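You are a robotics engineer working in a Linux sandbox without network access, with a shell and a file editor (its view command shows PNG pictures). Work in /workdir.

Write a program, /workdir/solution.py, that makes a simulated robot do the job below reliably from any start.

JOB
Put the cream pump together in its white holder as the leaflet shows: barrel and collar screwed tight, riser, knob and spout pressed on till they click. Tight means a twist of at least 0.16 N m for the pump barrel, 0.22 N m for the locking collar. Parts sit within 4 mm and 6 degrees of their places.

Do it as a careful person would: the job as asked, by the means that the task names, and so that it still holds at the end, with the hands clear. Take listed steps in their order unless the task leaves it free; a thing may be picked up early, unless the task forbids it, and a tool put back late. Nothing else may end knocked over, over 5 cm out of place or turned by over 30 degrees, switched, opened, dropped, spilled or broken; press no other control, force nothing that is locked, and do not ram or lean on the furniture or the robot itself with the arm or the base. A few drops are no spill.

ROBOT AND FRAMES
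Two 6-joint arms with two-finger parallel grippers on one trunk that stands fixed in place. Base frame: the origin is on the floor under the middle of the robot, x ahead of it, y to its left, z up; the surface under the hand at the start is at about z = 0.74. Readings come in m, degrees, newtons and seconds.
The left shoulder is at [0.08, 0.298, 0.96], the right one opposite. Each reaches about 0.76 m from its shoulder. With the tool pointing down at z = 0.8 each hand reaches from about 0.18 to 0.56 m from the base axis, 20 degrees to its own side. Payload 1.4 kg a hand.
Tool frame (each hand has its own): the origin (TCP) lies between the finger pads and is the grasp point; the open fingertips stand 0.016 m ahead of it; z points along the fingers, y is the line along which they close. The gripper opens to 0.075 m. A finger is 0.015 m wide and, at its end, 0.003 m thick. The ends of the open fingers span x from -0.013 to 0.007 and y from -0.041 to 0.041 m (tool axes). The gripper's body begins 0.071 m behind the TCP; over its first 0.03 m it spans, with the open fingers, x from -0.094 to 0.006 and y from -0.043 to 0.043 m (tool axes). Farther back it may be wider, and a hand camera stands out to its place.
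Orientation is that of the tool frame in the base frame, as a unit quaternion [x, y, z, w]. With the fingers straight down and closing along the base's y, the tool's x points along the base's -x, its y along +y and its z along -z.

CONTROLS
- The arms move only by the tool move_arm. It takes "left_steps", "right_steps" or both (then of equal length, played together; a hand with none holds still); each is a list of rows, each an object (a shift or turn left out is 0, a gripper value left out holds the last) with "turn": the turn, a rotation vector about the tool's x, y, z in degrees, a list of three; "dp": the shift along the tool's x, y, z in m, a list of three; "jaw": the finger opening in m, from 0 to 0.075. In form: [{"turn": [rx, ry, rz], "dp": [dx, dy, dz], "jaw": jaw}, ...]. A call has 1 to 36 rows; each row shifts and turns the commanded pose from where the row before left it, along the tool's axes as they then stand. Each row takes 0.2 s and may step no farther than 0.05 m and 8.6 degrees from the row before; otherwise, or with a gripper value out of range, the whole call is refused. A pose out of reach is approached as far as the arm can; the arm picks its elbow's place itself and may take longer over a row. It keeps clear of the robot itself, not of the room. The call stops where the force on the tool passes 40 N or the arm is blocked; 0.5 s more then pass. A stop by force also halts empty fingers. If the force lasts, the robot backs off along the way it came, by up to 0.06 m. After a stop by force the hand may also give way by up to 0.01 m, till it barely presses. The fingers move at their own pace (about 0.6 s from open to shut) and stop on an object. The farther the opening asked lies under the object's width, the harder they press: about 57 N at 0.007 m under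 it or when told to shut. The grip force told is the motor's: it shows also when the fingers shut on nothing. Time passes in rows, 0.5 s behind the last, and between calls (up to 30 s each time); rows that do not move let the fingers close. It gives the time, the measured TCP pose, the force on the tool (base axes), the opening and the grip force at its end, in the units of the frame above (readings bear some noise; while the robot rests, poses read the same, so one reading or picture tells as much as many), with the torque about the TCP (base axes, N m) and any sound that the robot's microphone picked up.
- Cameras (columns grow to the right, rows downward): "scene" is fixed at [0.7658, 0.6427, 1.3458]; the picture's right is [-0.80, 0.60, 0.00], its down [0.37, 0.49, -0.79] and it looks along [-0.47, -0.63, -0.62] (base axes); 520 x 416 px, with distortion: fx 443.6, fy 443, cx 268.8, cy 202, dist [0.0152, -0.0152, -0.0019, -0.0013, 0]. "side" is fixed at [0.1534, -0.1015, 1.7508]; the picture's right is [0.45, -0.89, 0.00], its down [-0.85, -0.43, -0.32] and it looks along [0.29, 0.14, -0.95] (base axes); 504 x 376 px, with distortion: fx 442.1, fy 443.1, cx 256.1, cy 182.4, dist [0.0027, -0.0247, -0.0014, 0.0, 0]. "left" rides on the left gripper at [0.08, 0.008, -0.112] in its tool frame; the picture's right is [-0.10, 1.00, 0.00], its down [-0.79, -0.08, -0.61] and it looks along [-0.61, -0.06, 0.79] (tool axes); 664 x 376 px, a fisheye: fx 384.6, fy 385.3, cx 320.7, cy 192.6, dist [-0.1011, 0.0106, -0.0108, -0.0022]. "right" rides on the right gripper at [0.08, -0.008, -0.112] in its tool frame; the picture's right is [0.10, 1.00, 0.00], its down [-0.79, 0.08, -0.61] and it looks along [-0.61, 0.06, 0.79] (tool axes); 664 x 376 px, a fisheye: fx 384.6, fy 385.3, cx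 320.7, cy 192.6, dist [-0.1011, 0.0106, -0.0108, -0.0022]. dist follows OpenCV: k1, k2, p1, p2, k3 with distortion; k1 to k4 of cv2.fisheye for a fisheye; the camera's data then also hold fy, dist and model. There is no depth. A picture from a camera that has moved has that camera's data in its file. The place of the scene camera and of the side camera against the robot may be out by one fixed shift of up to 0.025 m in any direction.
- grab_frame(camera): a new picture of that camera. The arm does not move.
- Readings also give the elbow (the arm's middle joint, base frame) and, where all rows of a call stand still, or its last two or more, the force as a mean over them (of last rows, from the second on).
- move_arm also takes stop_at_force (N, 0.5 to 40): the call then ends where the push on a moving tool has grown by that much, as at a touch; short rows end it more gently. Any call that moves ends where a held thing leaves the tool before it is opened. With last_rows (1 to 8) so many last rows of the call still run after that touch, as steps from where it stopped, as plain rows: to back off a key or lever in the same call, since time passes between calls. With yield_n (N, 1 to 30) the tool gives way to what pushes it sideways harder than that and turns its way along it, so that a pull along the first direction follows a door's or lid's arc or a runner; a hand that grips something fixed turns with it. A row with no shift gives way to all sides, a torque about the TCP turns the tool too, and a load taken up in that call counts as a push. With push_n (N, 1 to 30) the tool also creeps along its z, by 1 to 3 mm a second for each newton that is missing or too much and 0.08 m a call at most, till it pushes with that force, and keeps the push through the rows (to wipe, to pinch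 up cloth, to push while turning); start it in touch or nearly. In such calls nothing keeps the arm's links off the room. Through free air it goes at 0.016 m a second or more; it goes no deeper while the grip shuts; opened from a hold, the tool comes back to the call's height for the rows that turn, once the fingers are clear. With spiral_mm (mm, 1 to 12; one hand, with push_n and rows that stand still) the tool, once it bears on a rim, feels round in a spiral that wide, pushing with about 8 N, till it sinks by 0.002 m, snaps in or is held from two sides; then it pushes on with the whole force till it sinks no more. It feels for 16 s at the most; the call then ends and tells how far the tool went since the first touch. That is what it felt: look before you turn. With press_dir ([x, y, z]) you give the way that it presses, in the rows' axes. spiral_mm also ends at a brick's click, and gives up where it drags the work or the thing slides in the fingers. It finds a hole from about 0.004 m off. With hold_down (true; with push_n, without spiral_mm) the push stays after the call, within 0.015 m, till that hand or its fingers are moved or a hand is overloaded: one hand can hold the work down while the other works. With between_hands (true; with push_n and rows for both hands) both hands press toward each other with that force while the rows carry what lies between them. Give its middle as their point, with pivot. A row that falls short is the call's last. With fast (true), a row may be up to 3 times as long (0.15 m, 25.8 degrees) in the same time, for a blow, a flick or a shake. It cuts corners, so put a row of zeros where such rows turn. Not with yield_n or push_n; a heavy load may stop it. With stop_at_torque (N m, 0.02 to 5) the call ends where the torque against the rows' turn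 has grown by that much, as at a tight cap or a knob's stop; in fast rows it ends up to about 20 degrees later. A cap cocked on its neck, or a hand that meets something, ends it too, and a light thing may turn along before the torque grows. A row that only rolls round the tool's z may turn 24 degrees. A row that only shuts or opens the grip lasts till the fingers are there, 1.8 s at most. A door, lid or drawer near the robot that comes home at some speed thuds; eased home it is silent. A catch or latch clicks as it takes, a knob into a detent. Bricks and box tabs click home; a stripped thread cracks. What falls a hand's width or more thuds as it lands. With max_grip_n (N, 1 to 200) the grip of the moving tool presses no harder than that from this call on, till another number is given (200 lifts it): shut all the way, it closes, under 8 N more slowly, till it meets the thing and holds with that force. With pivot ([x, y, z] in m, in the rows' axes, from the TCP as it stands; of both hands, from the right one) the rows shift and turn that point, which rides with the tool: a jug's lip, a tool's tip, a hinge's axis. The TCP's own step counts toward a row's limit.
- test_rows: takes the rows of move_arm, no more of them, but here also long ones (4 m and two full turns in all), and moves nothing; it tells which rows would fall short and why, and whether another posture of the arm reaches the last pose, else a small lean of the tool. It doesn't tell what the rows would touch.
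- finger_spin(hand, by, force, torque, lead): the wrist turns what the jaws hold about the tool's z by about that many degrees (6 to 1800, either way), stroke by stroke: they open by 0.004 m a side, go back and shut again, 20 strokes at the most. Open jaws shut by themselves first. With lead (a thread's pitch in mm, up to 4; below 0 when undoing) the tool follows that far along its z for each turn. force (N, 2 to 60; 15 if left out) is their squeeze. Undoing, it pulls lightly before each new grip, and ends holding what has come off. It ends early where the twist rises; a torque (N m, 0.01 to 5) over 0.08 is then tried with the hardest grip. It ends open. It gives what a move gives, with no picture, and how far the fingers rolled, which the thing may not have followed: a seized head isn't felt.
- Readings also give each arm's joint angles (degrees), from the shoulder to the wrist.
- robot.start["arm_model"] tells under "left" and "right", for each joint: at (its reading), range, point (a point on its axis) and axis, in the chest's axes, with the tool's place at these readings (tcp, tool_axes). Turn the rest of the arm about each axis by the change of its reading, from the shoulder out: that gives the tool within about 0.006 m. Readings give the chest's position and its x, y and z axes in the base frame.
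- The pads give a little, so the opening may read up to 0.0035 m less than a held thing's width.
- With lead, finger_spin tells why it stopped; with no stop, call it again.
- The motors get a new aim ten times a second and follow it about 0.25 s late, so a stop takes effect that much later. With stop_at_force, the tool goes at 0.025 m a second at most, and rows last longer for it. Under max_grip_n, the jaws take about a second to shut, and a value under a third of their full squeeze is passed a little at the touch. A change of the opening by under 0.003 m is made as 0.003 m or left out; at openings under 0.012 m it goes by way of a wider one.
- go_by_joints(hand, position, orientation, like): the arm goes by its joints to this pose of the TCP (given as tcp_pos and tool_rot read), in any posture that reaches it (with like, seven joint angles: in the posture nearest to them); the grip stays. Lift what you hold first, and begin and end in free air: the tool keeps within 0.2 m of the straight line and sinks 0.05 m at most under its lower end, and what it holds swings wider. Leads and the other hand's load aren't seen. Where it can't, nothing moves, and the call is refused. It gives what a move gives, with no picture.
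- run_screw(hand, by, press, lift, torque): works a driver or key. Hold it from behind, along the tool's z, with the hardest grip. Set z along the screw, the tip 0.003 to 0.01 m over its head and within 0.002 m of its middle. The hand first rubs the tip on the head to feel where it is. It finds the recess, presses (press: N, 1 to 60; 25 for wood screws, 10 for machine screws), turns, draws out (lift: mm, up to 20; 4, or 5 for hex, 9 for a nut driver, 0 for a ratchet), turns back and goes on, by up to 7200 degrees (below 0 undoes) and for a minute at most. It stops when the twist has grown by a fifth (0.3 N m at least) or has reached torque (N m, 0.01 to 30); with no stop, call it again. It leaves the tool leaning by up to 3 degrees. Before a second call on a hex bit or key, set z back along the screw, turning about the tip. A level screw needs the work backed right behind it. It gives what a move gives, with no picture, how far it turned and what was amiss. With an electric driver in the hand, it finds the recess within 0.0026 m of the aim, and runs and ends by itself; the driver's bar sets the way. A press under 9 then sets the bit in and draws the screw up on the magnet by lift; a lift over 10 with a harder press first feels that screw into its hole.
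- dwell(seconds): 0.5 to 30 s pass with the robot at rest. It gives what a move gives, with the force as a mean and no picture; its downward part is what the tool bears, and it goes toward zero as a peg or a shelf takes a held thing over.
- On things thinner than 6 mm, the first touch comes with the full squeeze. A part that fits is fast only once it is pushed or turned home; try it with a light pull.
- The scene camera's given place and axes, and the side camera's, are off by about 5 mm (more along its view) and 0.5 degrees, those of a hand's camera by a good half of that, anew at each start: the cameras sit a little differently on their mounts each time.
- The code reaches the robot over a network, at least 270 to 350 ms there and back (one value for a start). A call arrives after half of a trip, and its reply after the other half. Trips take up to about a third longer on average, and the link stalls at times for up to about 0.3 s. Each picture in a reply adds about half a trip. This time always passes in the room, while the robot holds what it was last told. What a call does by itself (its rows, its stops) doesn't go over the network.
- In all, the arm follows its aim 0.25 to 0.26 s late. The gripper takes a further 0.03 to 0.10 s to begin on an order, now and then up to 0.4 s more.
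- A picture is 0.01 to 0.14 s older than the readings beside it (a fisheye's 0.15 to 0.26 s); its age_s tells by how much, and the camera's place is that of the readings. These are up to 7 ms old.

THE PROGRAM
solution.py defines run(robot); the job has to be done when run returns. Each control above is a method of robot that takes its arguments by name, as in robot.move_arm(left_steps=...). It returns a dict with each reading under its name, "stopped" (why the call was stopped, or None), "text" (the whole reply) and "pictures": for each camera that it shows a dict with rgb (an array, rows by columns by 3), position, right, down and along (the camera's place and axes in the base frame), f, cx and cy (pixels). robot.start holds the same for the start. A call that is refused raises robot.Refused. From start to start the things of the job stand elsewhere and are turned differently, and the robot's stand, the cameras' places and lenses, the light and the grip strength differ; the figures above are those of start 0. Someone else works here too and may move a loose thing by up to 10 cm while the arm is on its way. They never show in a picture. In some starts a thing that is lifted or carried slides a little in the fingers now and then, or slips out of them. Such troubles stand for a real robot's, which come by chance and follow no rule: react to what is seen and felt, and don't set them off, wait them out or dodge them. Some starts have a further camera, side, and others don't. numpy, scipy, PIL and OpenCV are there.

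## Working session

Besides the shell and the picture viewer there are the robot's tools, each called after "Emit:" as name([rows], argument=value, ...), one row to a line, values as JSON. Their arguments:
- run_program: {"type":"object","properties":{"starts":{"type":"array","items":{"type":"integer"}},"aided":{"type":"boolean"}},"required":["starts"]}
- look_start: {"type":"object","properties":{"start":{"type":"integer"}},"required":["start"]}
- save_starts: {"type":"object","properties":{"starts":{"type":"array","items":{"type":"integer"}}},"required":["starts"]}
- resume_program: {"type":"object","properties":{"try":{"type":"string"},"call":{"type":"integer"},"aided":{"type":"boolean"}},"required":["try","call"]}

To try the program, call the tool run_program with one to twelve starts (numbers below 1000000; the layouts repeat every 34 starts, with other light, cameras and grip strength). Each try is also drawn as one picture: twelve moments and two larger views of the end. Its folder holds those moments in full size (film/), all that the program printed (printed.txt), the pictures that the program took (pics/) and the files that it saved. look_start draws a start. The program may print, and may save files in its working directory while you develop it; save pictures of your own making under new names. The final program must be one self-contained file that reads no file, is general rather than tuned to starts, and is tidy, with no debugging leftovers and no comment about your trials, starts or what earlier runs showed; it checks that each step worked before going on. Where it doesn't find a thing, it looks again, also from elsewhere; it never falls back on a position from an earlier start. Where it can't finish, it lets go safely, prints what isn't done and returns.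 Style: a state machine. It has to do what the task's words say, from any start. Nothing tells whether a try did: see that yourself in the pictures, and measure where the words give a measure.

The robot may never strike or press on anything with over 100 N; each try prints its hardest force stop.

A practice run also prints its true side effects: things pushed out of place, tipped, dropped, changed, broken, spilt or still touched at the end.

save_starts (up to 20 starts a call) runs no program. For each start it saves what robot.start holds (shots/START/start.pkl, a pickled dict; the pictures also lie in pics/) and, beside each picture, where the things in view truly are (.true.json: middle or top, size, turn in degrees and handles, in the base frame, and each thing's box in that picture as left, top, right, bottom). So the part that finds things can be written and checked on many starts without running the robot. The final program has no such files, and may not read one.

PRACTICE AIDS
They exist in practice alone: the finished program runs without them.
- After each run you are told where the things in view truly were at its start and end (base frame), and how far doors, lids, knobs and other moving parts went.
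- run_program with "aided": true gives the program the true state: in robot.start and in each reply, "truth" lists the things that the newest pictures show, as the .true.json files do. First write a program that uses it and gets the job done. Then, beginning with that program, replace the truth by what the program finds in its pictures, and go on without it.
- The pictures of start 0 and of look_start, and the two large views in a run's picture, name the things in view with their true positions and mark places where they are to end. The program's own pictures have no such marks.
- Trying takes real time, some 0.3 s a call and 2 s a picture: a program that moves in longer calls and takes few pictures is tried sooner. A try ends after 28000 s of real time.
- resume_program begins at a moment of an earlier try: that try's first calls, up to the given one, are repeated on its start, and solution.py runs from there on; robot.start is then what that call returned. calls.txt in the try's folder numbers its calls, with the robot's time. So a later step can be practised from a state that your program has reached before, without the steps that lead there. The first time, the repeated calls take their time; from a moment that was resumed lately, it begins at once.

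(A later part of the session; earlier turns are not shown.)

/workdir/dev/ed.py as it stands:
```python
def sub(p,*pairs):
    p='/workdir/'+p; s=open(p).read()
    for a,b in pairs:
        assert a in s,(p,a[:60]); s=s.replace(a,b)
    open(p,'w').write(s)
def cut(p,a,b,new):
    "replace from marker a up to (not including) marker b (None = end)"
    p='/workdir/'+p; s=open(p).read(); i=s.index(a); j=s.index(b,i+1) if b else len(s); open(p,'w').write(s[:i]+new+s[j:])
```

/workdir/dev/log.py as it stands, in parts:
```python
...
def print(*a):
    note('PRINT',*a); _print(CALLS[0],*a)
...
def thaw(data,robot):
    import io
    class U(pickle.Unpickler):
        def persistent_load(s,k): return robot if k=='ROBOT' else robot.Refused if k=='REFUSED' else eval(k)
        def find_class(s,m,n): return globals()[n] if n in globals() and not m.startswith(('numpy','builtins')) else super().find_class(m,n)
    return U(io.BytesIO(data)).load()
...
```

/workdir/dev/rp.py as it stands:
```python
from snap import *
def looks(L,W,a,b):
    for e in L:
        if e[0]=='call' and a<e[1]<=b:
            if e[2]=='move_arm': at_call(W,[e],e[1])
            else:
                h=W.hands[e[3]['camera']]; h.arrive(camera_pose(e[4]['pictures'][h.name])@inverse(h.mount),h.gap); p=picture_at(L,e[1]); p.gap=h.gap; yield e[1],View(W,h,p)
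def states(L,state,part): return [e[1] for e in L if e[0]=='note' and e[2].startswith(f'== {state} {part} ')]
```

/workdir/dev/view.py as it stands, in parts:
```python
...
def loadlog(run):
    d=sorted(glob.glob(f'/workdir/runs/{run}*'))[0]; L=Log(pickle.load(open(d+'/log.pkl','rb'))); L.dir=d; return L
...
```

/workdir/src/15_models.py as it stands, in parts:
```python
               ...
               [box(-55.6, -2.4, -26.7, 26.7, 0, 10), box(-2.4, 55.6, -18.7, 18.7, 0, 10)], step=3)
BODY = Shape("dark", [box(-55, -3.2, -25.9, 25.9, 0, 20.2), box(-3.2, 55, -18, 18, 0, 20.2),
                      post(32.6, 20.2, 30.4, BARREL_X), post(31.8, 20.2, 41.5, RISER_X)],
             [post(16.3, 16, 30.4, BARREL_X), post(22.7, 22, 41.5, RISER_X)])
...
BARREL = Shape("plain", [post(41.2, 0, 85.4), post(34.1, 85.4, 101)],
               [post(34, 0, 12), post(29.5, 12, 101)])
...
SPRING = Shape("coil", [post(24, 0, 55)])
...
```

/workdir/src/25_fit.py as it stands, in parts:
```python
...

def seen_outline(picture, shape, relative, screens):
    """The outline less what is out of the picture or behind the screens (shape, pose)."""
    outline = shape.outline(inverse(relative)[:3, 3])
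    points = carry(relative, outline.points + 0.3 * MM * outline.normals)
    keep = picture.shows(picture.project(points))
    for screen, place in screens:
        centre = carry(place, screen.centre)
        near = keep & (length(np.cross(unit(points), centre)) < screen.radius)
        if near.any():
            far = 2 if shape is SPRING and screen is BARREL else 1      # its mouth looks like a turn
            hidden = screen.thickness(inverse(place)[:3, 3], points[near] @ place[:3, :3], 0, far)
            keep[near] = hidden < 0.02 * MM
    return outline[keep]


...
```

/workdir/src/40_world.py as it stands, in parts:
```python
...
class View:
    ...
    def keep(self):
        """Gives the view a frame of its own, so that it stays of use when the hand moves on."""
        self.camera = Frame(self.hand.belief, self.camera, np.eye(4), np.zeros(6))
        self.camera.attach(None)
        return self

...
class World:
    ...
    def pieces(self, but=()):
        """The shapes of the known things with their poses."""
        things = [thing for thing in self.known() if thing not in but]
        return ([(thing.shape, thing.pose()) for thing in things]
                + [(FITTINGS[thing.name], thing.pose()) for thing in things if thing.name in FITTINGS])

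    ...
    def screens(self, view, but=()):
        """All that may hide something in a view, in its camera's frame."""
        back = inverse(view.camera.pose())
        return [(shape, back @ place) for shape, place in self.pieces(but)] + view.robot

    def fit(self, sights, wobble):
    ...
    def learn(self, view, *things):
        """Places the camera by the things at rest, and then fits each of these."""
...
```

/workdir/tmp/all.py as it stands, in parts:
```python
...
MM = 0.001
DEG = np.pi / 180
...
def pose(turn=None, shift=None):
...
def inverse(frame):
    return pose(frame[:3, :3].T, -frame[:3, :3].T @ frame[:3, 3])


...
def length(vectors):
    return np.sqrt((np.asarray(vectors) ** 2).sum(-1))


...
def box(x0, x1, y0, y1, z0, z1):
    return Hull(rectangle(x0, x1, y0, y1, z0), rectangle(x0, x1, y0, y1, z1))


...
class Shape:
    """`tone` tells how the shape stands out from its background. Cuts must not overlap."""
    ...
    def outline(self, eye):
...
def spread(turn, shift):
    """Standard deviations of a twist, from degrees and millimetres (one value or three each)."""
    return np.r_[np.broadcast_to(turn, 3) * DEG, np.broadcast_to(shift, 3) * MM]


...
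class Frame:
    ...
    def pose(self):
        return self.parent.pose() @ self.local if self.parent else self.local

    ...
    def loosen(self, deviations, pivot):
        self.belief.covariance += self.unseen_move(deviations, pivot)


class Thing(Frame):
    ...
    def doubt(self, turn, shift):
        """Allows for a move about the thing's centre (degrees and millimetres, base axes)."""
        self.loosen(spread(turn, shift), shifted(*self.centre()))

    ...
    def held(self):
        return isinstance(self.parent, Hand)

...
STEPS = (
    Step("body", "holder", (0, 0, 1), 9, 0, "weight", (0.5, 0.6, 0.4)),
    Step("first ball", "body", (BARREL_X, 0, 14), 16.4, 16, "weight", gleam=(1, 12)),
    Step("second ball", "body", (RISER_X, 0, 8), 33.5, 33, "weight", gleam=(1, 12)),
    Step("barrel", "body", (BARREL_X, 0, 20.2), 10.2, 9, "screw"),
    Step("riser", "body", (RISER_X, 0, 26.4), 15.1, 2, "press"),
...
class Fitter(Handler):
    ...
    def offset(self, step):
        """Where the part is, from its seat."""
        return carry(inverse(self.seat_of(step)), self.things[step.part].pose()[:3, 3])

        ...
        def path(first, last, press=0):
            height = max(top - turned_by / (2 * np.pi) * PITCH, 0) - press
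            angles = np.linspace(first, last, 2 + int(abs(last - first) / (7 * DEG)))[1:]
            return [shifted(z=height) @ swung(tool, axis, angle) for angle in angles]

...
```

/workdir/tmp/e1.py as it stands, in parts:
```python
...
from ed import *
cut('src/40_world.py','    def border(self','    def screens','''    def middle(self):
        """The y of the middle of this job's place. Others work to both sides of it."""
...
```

```bash
cd /workdir && for s in 56 53 49; do echo "--- $s"; awk '/== insert body/{c++} c>=1' runs/034_start$s/notes.txt | awk '/== advance body|Setback: the body is not/{exit} {print}' | grep -v "^[0-9]*      " | grep -v "== \|< align\|< watch" | sed 's/strain.*//' | cut -c1-110 | tail -n +$([ $s = 56 ] && echo 14 || echo 1) | head -24; done
```

```text
--- 56
115     look l holder 0.59/97 body 0.55/135 [ 0.2  0.1 -0.2  1.8  0.1 12.4]
116     look r holder 0.65/97 body 0.50/42 [ 0.1  0.  -0.2  1.6 -0.5 12.7]
120     look l holder 0.62/100 body 0.55/135 [ 0.1  0.1  0.2 -1.   0.1 13.3]
121     look r holder 0.66/98 body 0.45/42 [ 0.1  0.1  0.1 -1.1 -0.2 13.4]
122   < offer None [ 0.1 -0.   0.1 -0.5  0.3 13.2] 
123   > feel [ 0.1 -0.   0.1 -0.4  0.3 11.2] 
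127   < feel True [-0.3  0.2  0.3 -3.5 -1.9  8.7] 
128   > feel [ 0.2 -0.1  0.2 -2.8  0.1  7.2] 
136   < feel False [ 0.4 -0.3 -0.1  5.6  3.6  7.6] 
136   < lower False [ 0.4 -0.3 -0.1  5.6  3.6  7.6] 
139     look l body 0.56/135 [  71.8 -124.   -25.9   33.8   30.5   20.9]
140     look l holder 0.61/66 body 0.56/135 [ 0.5  0.   0.1  5.9  5.4 23.4]
142     look r holder 0.72/122 body 0.65/52 [-0.4 -0.2  0.4  5.9  5.2 25.1]
146     look l holder 0.59/105 body 0.56/135 [ 1.1 -0.  -0.4  0.8  0.3 12. ]
147     look r holder 0.71/114 body 0.62/59 [ 1.3  0.5 -1.2  3.8 -5.7 14.1]
151     look l holder 0.64/95 body 0.57/135 [ 0.2 -0.2  0.6 -3.2  6.6 12.9]
152     look r holder 0.73/116 body 0.34/47 [ 0.2 -0.2  0.6 -3.2  6.6 13. ]
156     look l holder 0.62/110 body 0.54/135 [-0.3 -0.   0.3 -3.   0.2 11.3]
157     look r holder 0.71/114 body 0.53/58 [-0.1  1.  -0.3 -3.1 -1.4 12. ]
159   < offer None [ 0.2  0.   0.1 -0.4 -0.4 13.4] 
165   < lower True [ 0.2  0.   0.1 -0.5  0.3 -0.1] 
169     look r holder 0.73/114 body 0.73/48 [ 0.6  0.  -0.2 -0.   0.3  1.1]
169   < measure True [ 0.6  0.  -0.2 -0.   0.3  0.1] 
--- 53
92     look l body 0.49/132 [  76.5 -132.5  -20.6   31.4   30.5   28.5]
93     look l holder 0.68/51 body 0.50/132 [-0.  -0.3  0.4 -0.1  4.9 33.4]
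95     look r holder 0.62/139 body 0.59/57 [-1.1 -0.9  0.4 -0.9  7.2 30.6]
99     look l holder 0.46/88 body 0.50/132 [ 0.8  0.6  0.   0.4 -0.1 13.9]
100     look r holder 0.60/115 body 0.49/57 [-0.1  1.3  0.4  2.2 -2.8 13.3]
104     look l holder 0.48/89 body 0.48/132 [ 1.2 -0.1 -0.1 -1.1  1.6 13.9]
105     look r holder 0.62/115 body 0.47/57 [ 0.   1.   0.5  0.4 -1.3 12. ]
108     look l holder 0.51/82 body 0.50/132 [ 1.4 -0.9 -0.8 -0.5  3.3 16.1]
109     look r holder 0.63/116 body 0.42/54 [ 0.3 -0.8 -0.6  0.8  0.5 10. ]
112   < offer None [ 0.2 -0.1 -0.1  1.1  1.3 15.2] 
116   < lower True [ 0.2  0.3 -0.  -0.1  1.2  0.6] 
120     look r holder 0.64/114 body 0.34/47 [0. 0. 0. 0. 0. 1.]
123     look l holder 0.52/107 body 0.26/73 [0. 0. 0. 0. 0. 1.]
125     look l holder 0.68/167 body 0.38/80 [0. 0. 0. 0. 0. 1.]
127     look l holder 0.52/135 body 0.31/66 [ 0.  0.  0. -0.  0.  1.]
127   < measure False [0. 0. 0. 0. 0. 0.] 
--- 49
57     look r body 0.49/114 [155.7  64.4  28.7 -36.2 -24.   32.3]
58     look r holder 0.53/164 body 0.49/114 [-2.3  0.4 -0.7 -1.9 -5.3 27.1]
60     look l holder 0.46/111 body 0.44/56 [-0.5  0.7 -0.5 -0.4 -4.7 26.3]
64     look r holder 0.47/168 body 0.57/120 [-3.6 -1.5  0.3  1.  -0.6 18. ]
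65     look l holder 0.41/99 body 0.41/58 [-3.6 -1.5  0.3  1.  -0.6 18. ]
68     look r holder 0.39/155 body 0.61/120 [-0.2 -0.7  0.   1.2  1.4 13.6]
69     look l holder 0.43/96 body 0.50/44 [ 2.1 -0.5  0.1  1.5  1.4  9.2]
73     look r holder 0.46/169 body 0.51/114 [-0.9  1.2 -0.3 -4.9  1.5 17.2]
74     look l holder 0.40/97 body 0.40/58 [-0.9  1.2 -0.3 -4.9  1.5 17.2]
77   < offer None [-0.2  0.1  0.1 -0.6  0.4 13.3] 
79   > feel [ 1.  -0.5  0.   0.6  4.9  8.9] 
87   < feel False [ 1.4 -0.  -0.1  2.3  6.5  8.9] 
87   < lower False [ 1.4 -0.  -0.1  2.3  6.5  8.9] 
90     look r body 0.64/114 [155.1  64.3  28.4 -35.9 -23.8  31.8]
91     look r holder 0.41/153 body 0.64/114 [ 1.5 -0.7 -0.2  2.3  7.6 20.1]
94     look l holder 0.32/104 body 0.49/65 [-4.2 -0.8 -0.9  8.1  3.8 14.4]
96     look r holder 0.42/164 body 0.50/101 [ 1.1 -2.4  0.6  0.7  3.1 15.7]
97     look l holder 0.29/104 body 0.45/74 [ 4.1 -1.3  1.3 -4.5  3.7 20.7]
101     look r holder 0.42/168 body 0.57/121 [-0.3  0.5 -0.2  1.3 -0.2 11.9]
102     look l holder 0.31/118 body 0.44/69 [ 0.9  0.7  0.1 -1.8  0.7 14.6]
106     look r holder 0.41/152 body 0.55/108 [-1.   0.4 -0.4  1.2  1.  11.1]
107     look l holder 0.43/109 body 0.48/60 [-4.4  1.1 -1.8  5.7 -1.9  3.8]
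110   < offer None [-0.2 -0.1 -0.   0.7 -1.3 12.4] 
114   < lower True [ 0.5  0.3 -0.  -0.2  0.7  2.3] 
```

```bash
cd /workdir/dev && python view.py 034_start53 93,95,99,100,109,120,123,125 body 0.17
```

```text
(no output)
```

View /workdir/tmp/a.png

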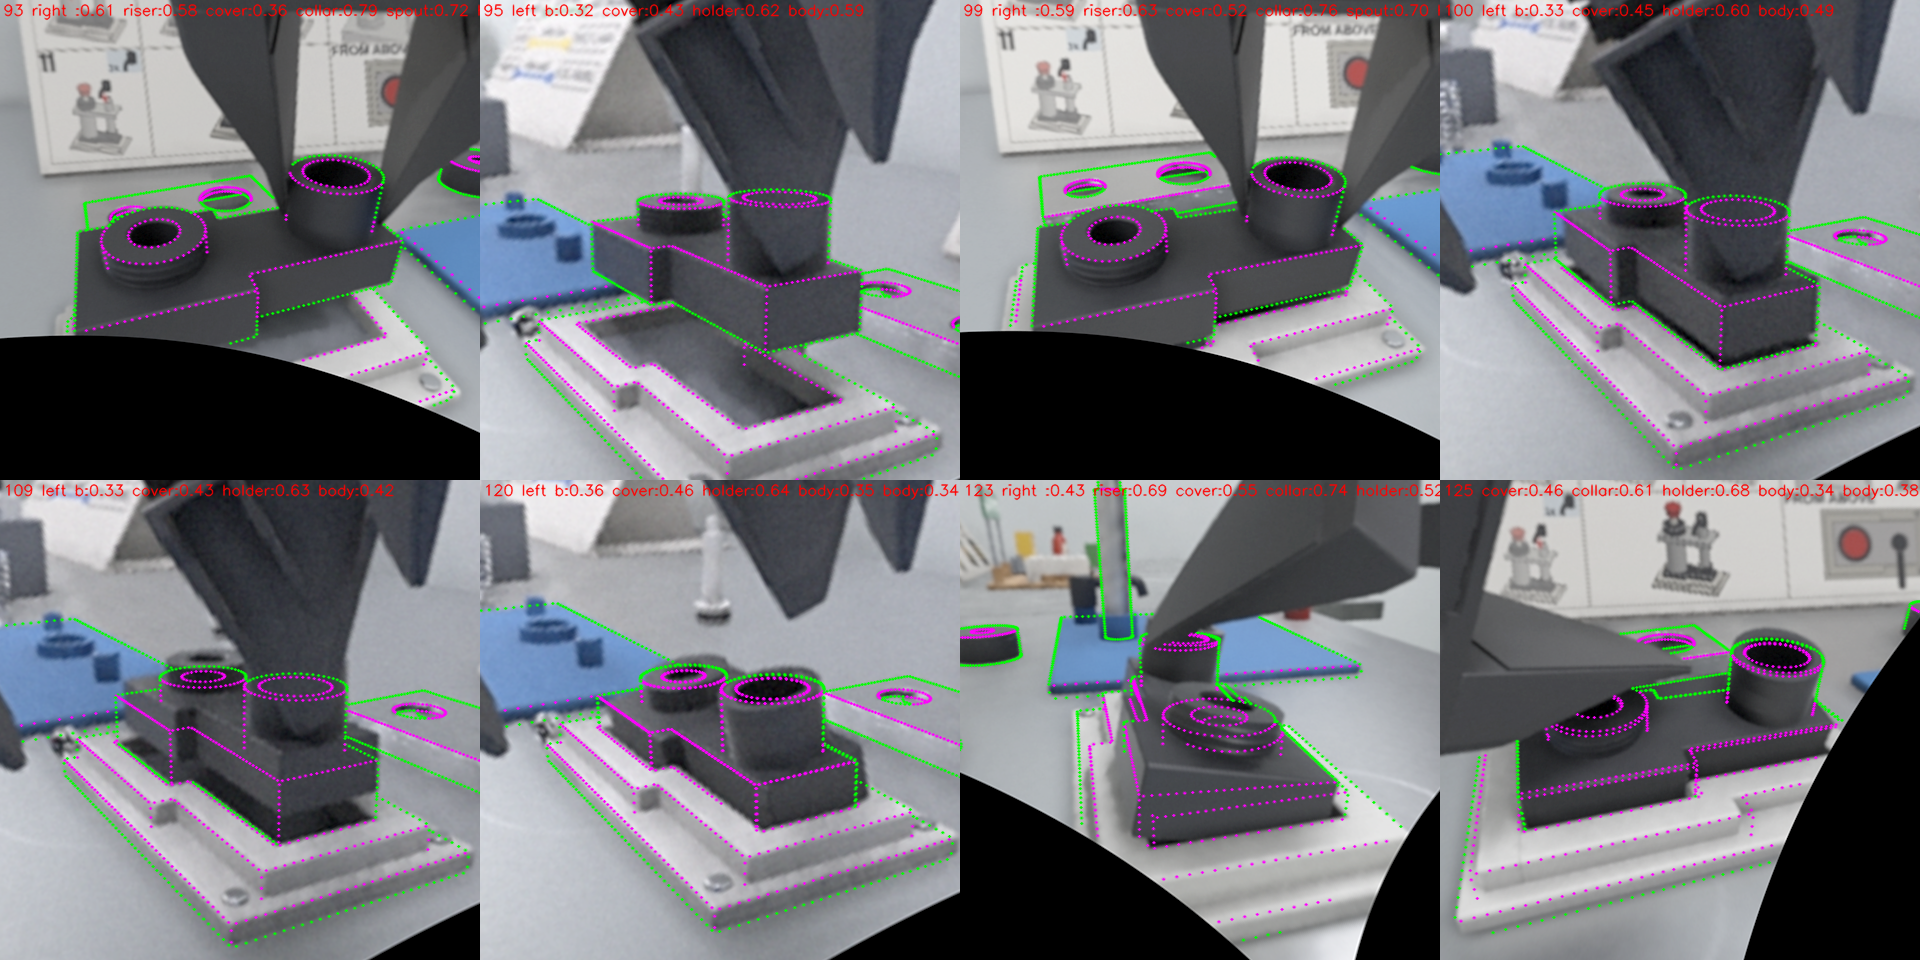

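```bash
cd /workdir/dev && python view.py 034_start49 58,60,64,69,91,94,107,118 body 0.17
```

```text
(no output)
```

View /workdir/tmp/a.png

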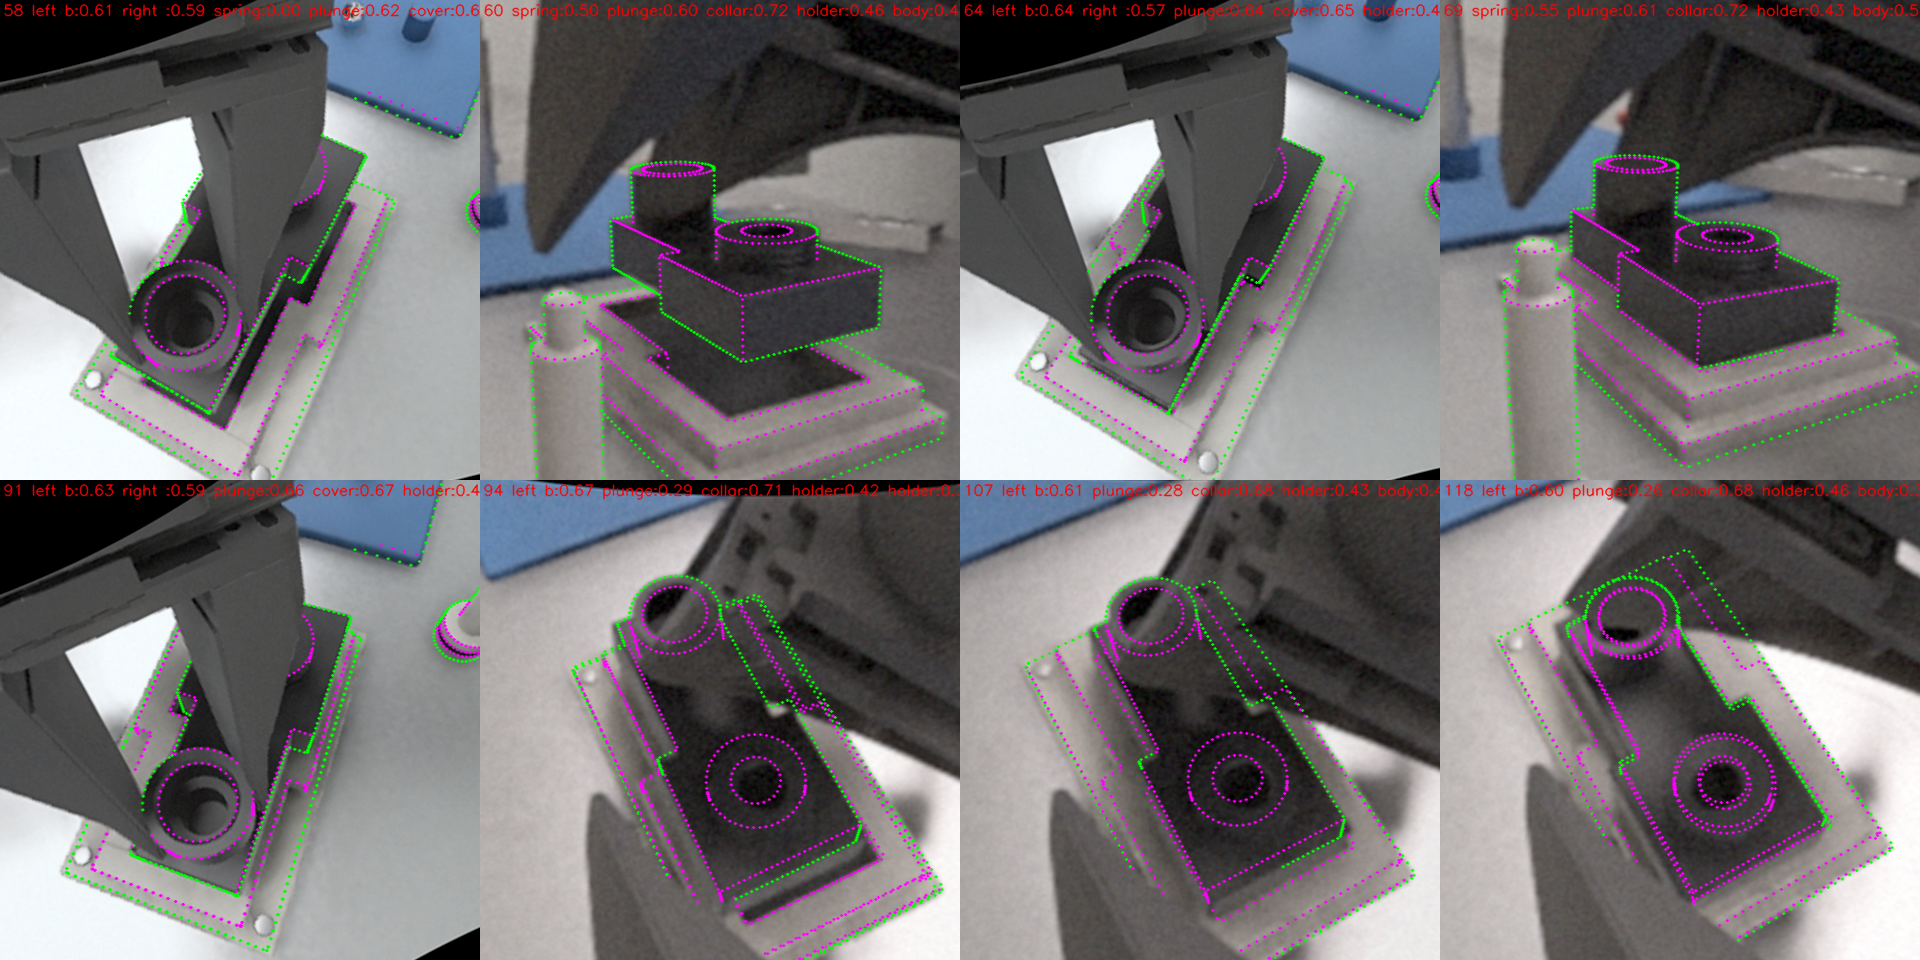

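```bash
cd /workdir/dev && cat > k3.py <<'E'
"replay body offers; print offset after each look and final error vs where the hand was when it sat"
from rp import *
import lib
var=sys.argv[1]
if os.path.exists(f'var_{var}.py'): exec(open(f'var_{var}.py').read(),lib.__dict__)
allj=[]
for run in sys.argv[3:]:
    L=loadlog(run); st=next(s for s in STEPS if s.part==sys.argv[2])
    for n in states(L,'insert',st.part):
        end=next((e[1] for e in L if e[0]=='note' and e[1]>n and (e[2].startswith('  < offer') or 'Setback' in e[2])),None)
        job=thaw(L,n,'insert'); W=job.world; th=job.thing; base=W.things[st.base]; k=0; J=[]; S=[]
        for c,v in looks(L,W,n,end):
            own=v.hand is th.parent
            if k==0: th.loosen(spread((0.3,2,0.3),(2,0.1,2)),th.parent.pose()); W.learn(v,th); k=1; continue
            if not own and k==1: th.doubt(2*MM/th.shape.radius/DEG,0.5); k=2
            o=job.fitter.offset(st); f=W.learn(v,base,th); j=length((job.fitter.offset(st)-o))*1e3
            if k==3: J.append(j); S.append(f[1].share)
            if k==2 and not own: k=3
        if J: print(run[-2:],np.round(J,1),np.round(S,2)); allj+=J
print(var,'mean jump %.2f'%np.mean(allj))
E
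python - <<'E'
from ed import *
sub('src/15_models.py',('BODY = Shape(','POCKET = Shape("dark", [box(-58, 0, -29, 29, 9, 10), box(0, 58, -21, 21, 9, 10)], step=6)      # its mouth\nBODY = Shape('))
sub('src/25_fit.py',('''def seen_outline(picture, shape, relative, screens):
    """The outline less what is out of the picture or behind the screens (shape, pose)."""''','''# Against these backdrops a shape's edges would be taken for the backdrop's own.
BACKDROPS = {SPRING: BARREL, BODY: POCKET}


def seen_outline(picture, shape, relative, screens):
    """The outline less what is out of the picture, or behind or against the screens (shape, pose)."""'''),
('''            far = 2 if shape is SPRING and screen is BARREL else 1      # its mouth looks like a turn
''','''            far = 2 if screen is BACKDROPS.get(shape) else 1
'''),('''            keep[near] = hidden < 0.02 * MM
''','''            keep[near] = (hidden < 0.02 * MM) | (screen is POCKET) & ~outline.outer[near]
'''))
sub('src/40_world.py',('''        back = inverse(view.camera.pose())
        return [(shape, back @ place) for shape, place in self.pieces(but)] + view.robot
''','''        back, pieces = inverse(view.camera.pose()), self.pieces(but)
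        if any(thing.shape is BODY and thing.held() for thing in but):
            pieces.append((POCKET, self.things["holder"].pose()))
        return [(shape, back @ place) for shape, place in pieces] + view.robot
'''))
open('var_old.py','w').write('POCKET=Shape("dark",[box(0,1,0,1,-100,-99)])\n')
E
R="033_start34 033_start35 033_start36 033_start37 033_start40 033_start44 033_start47 034_start49 034_start50 034_start51 034_start52 034_start53 034_start54 034_start55 034_start56 034_start57 034_start58"
(python k3.py old body $R > ../tmp/o0 & python k3.py new body $R > ../tmp/o1; wait); paste <(cut -d']' -f1 ../tmp/o0) ../tmp/o1 | column -t -s$'\t'
```

```text
bash: column: command not found
```

```bash
cd /workdir; tail -n 30 tmp/o0; echo ------; tail -n 30 tmp/o1; wc -l src/*
```

```text
34 [2.  0.1 0.4 0. ] [0.5  0.38 0.51 0.4 ]
35 [5.1 7.6 3.3 0.1 1.1 2.8] [0.5  0.45 0.42 0.38 0.48 0.61]
35 [3.2 4.6 3.8 0.1 1.5 2.9] [0.51 0.52 0.42 0.37 0.4  0.46]
36 [0.3 0.1] [0.57 0.4 ]
37 [1.4 4.2 2.5 3.6 2.6 4.7] [0.55 0.54 0.52 0.52 0.41 0.43]
40 [3.2 0.8 1.5 0.7 0.3 0.5] [0.5  0.46 0.5  0.47 0.49 0.47]
44 [2.5 7.8 8.6 2.7 1.6 8.4] [0.64 0.54 0.49 0.45 0.58 0.51]
47 [1.5 3.1 5.  1.8 1.4 0.7] [0.55 0.71 0.54 0.55 0.56 0.53]
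49 [4.5 0.  1.3 4.5 3.9 0. ] [0.57 0.41 0.61 0.5  0.51 0.4 ]
49 [2.7 2.8] [0.48 0.47]
50 [2.3 0.  2.7 0.  2.7 0. ] [0.53 0.42 0.5  0.39 0.46 0.41]
51 [1.1 0.3] [0.57 0.5 ]
52 [2.5 3.2 3.5 0.  0.7 2.6] [0.49 0.6  0.52 0.39 0.49 0.46]
53 [0.3 3.3 1.7 3.8 3.1 6.8] [0.5  0.49 0.48 0.47 0.5  0.42]
53 [ 5.  10.4  7.9  0.8  3.4  0.4] [0.48 0.47 0.44 0.46 0.45 0.46]
54 [1.9 5.4 4.6 0.2 2.8 5.2] [0.52 0.62 0.44 0.53 0.47 0.44]
55 [2.  0.1 0.5 3.8] [0.54 0.41 0.54 0.47]
56 [1.4 0.4 2.3 0.7 0.4 0.3] [0.55 0.5  0.55 0.5  0.55 0.45]
57 [2.1 0.1 1.2 0.  0.6 3.8] [0.49 0.4  0.49 0.42 0.6  0.59]
old mean jump 2.43
------
34 [2.  0.2 0.4 0.1] [0.57 0.48 0.6  0.45]
35 [0.9 0.4 0.4 0.5 0.6 0.7] [0.45 0.64 0.46 0.6  0.47 0.62]
35 [4.2 3.3 1.3 0.3 5.  3.5] [0.54 0.56 0.56 0.55 0.57 0.57]
36 [1.  0.2] [0.66 0.52]
37 [1.5 0.2 0.6 0.2 1.  0.1] [0.5  0.62 0.49 0.62 0.49 0.6 ]
40 [1.3 1.  1.4 0.7 0.3 0.4] [0.52 0.67 0.52 0.68 0.53 0.68]
44 [2.8 0.5 0.7 0.3 0.7 0.2] [0.63 0.56 0.63 0.57 0.63 0.57]
47 [1.5 3.1 5.  1.8 1.4 0.7] [0.55 0.72 0.54 0.75 0.56 0.71]
49 [0.4 0.1 1.2 0.1 1.6 0. ] [0.66 0.48 0.57 0.49 0.66 0.52]
49 [2.3 1.3] [0.48 0.63]
50 [0.5 0.3 0.5 0.2 0.8 0.1] [0.5  0.47 0.49 0.5  0.49 0.49]
51 [0.8 0.3] [0.57 0.7 ]
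52 [2.6 2.  2.  1.5 2.4 1.9] [0.62 0.56 0.64 0.55 0.63 0.57]
53 [0.2 0.3 1.5 0.2 1.  0.1] [0.58 0.6  0.56 0.58 0.59 0.59]
53 [3.9 0.3 1.6 0.1 3.1 0.3] [0.59 0.61 0.56 0.61 0.6  0.62]
54 [1.  0.3 0.3 0.4 2.5 0.4] [0.49 0.59 0.48 0.58 0.51 0.59]
55 [2.  0.3 0.6 0.3] [0.55 0.56 0.55 0.56]
56 [1.4 0.4 2.3 0.8 0.5 0.3] [0.68 0.59 0.68 0.61 0.68 0.6 ]
57 [2.1 0.2 1.1 0.2 0.6 0.2] [0.56 0.59 0.56 0.59 0.56 0.57]
new mean jump 1.08
   105 src/00_head.py
   205 src/10_shapes.py
    56 src/15_models.py
   136 src/20_camera.py
    73 src/25_fit.py
   216 src/30_belief.py
    98 src/35_hand.py
    74 src/38_terrain.py
   114 src/40_world.py
   210 src/50_arm.py
   126 src/55_grasp.py
   367 src/60_search.py
    32 src/65_steps.py
   145 src/68_plan.py
   141 src/70_cell.py
   250 src/72_join.py
   151 src/80_job.py
  2499 total
```

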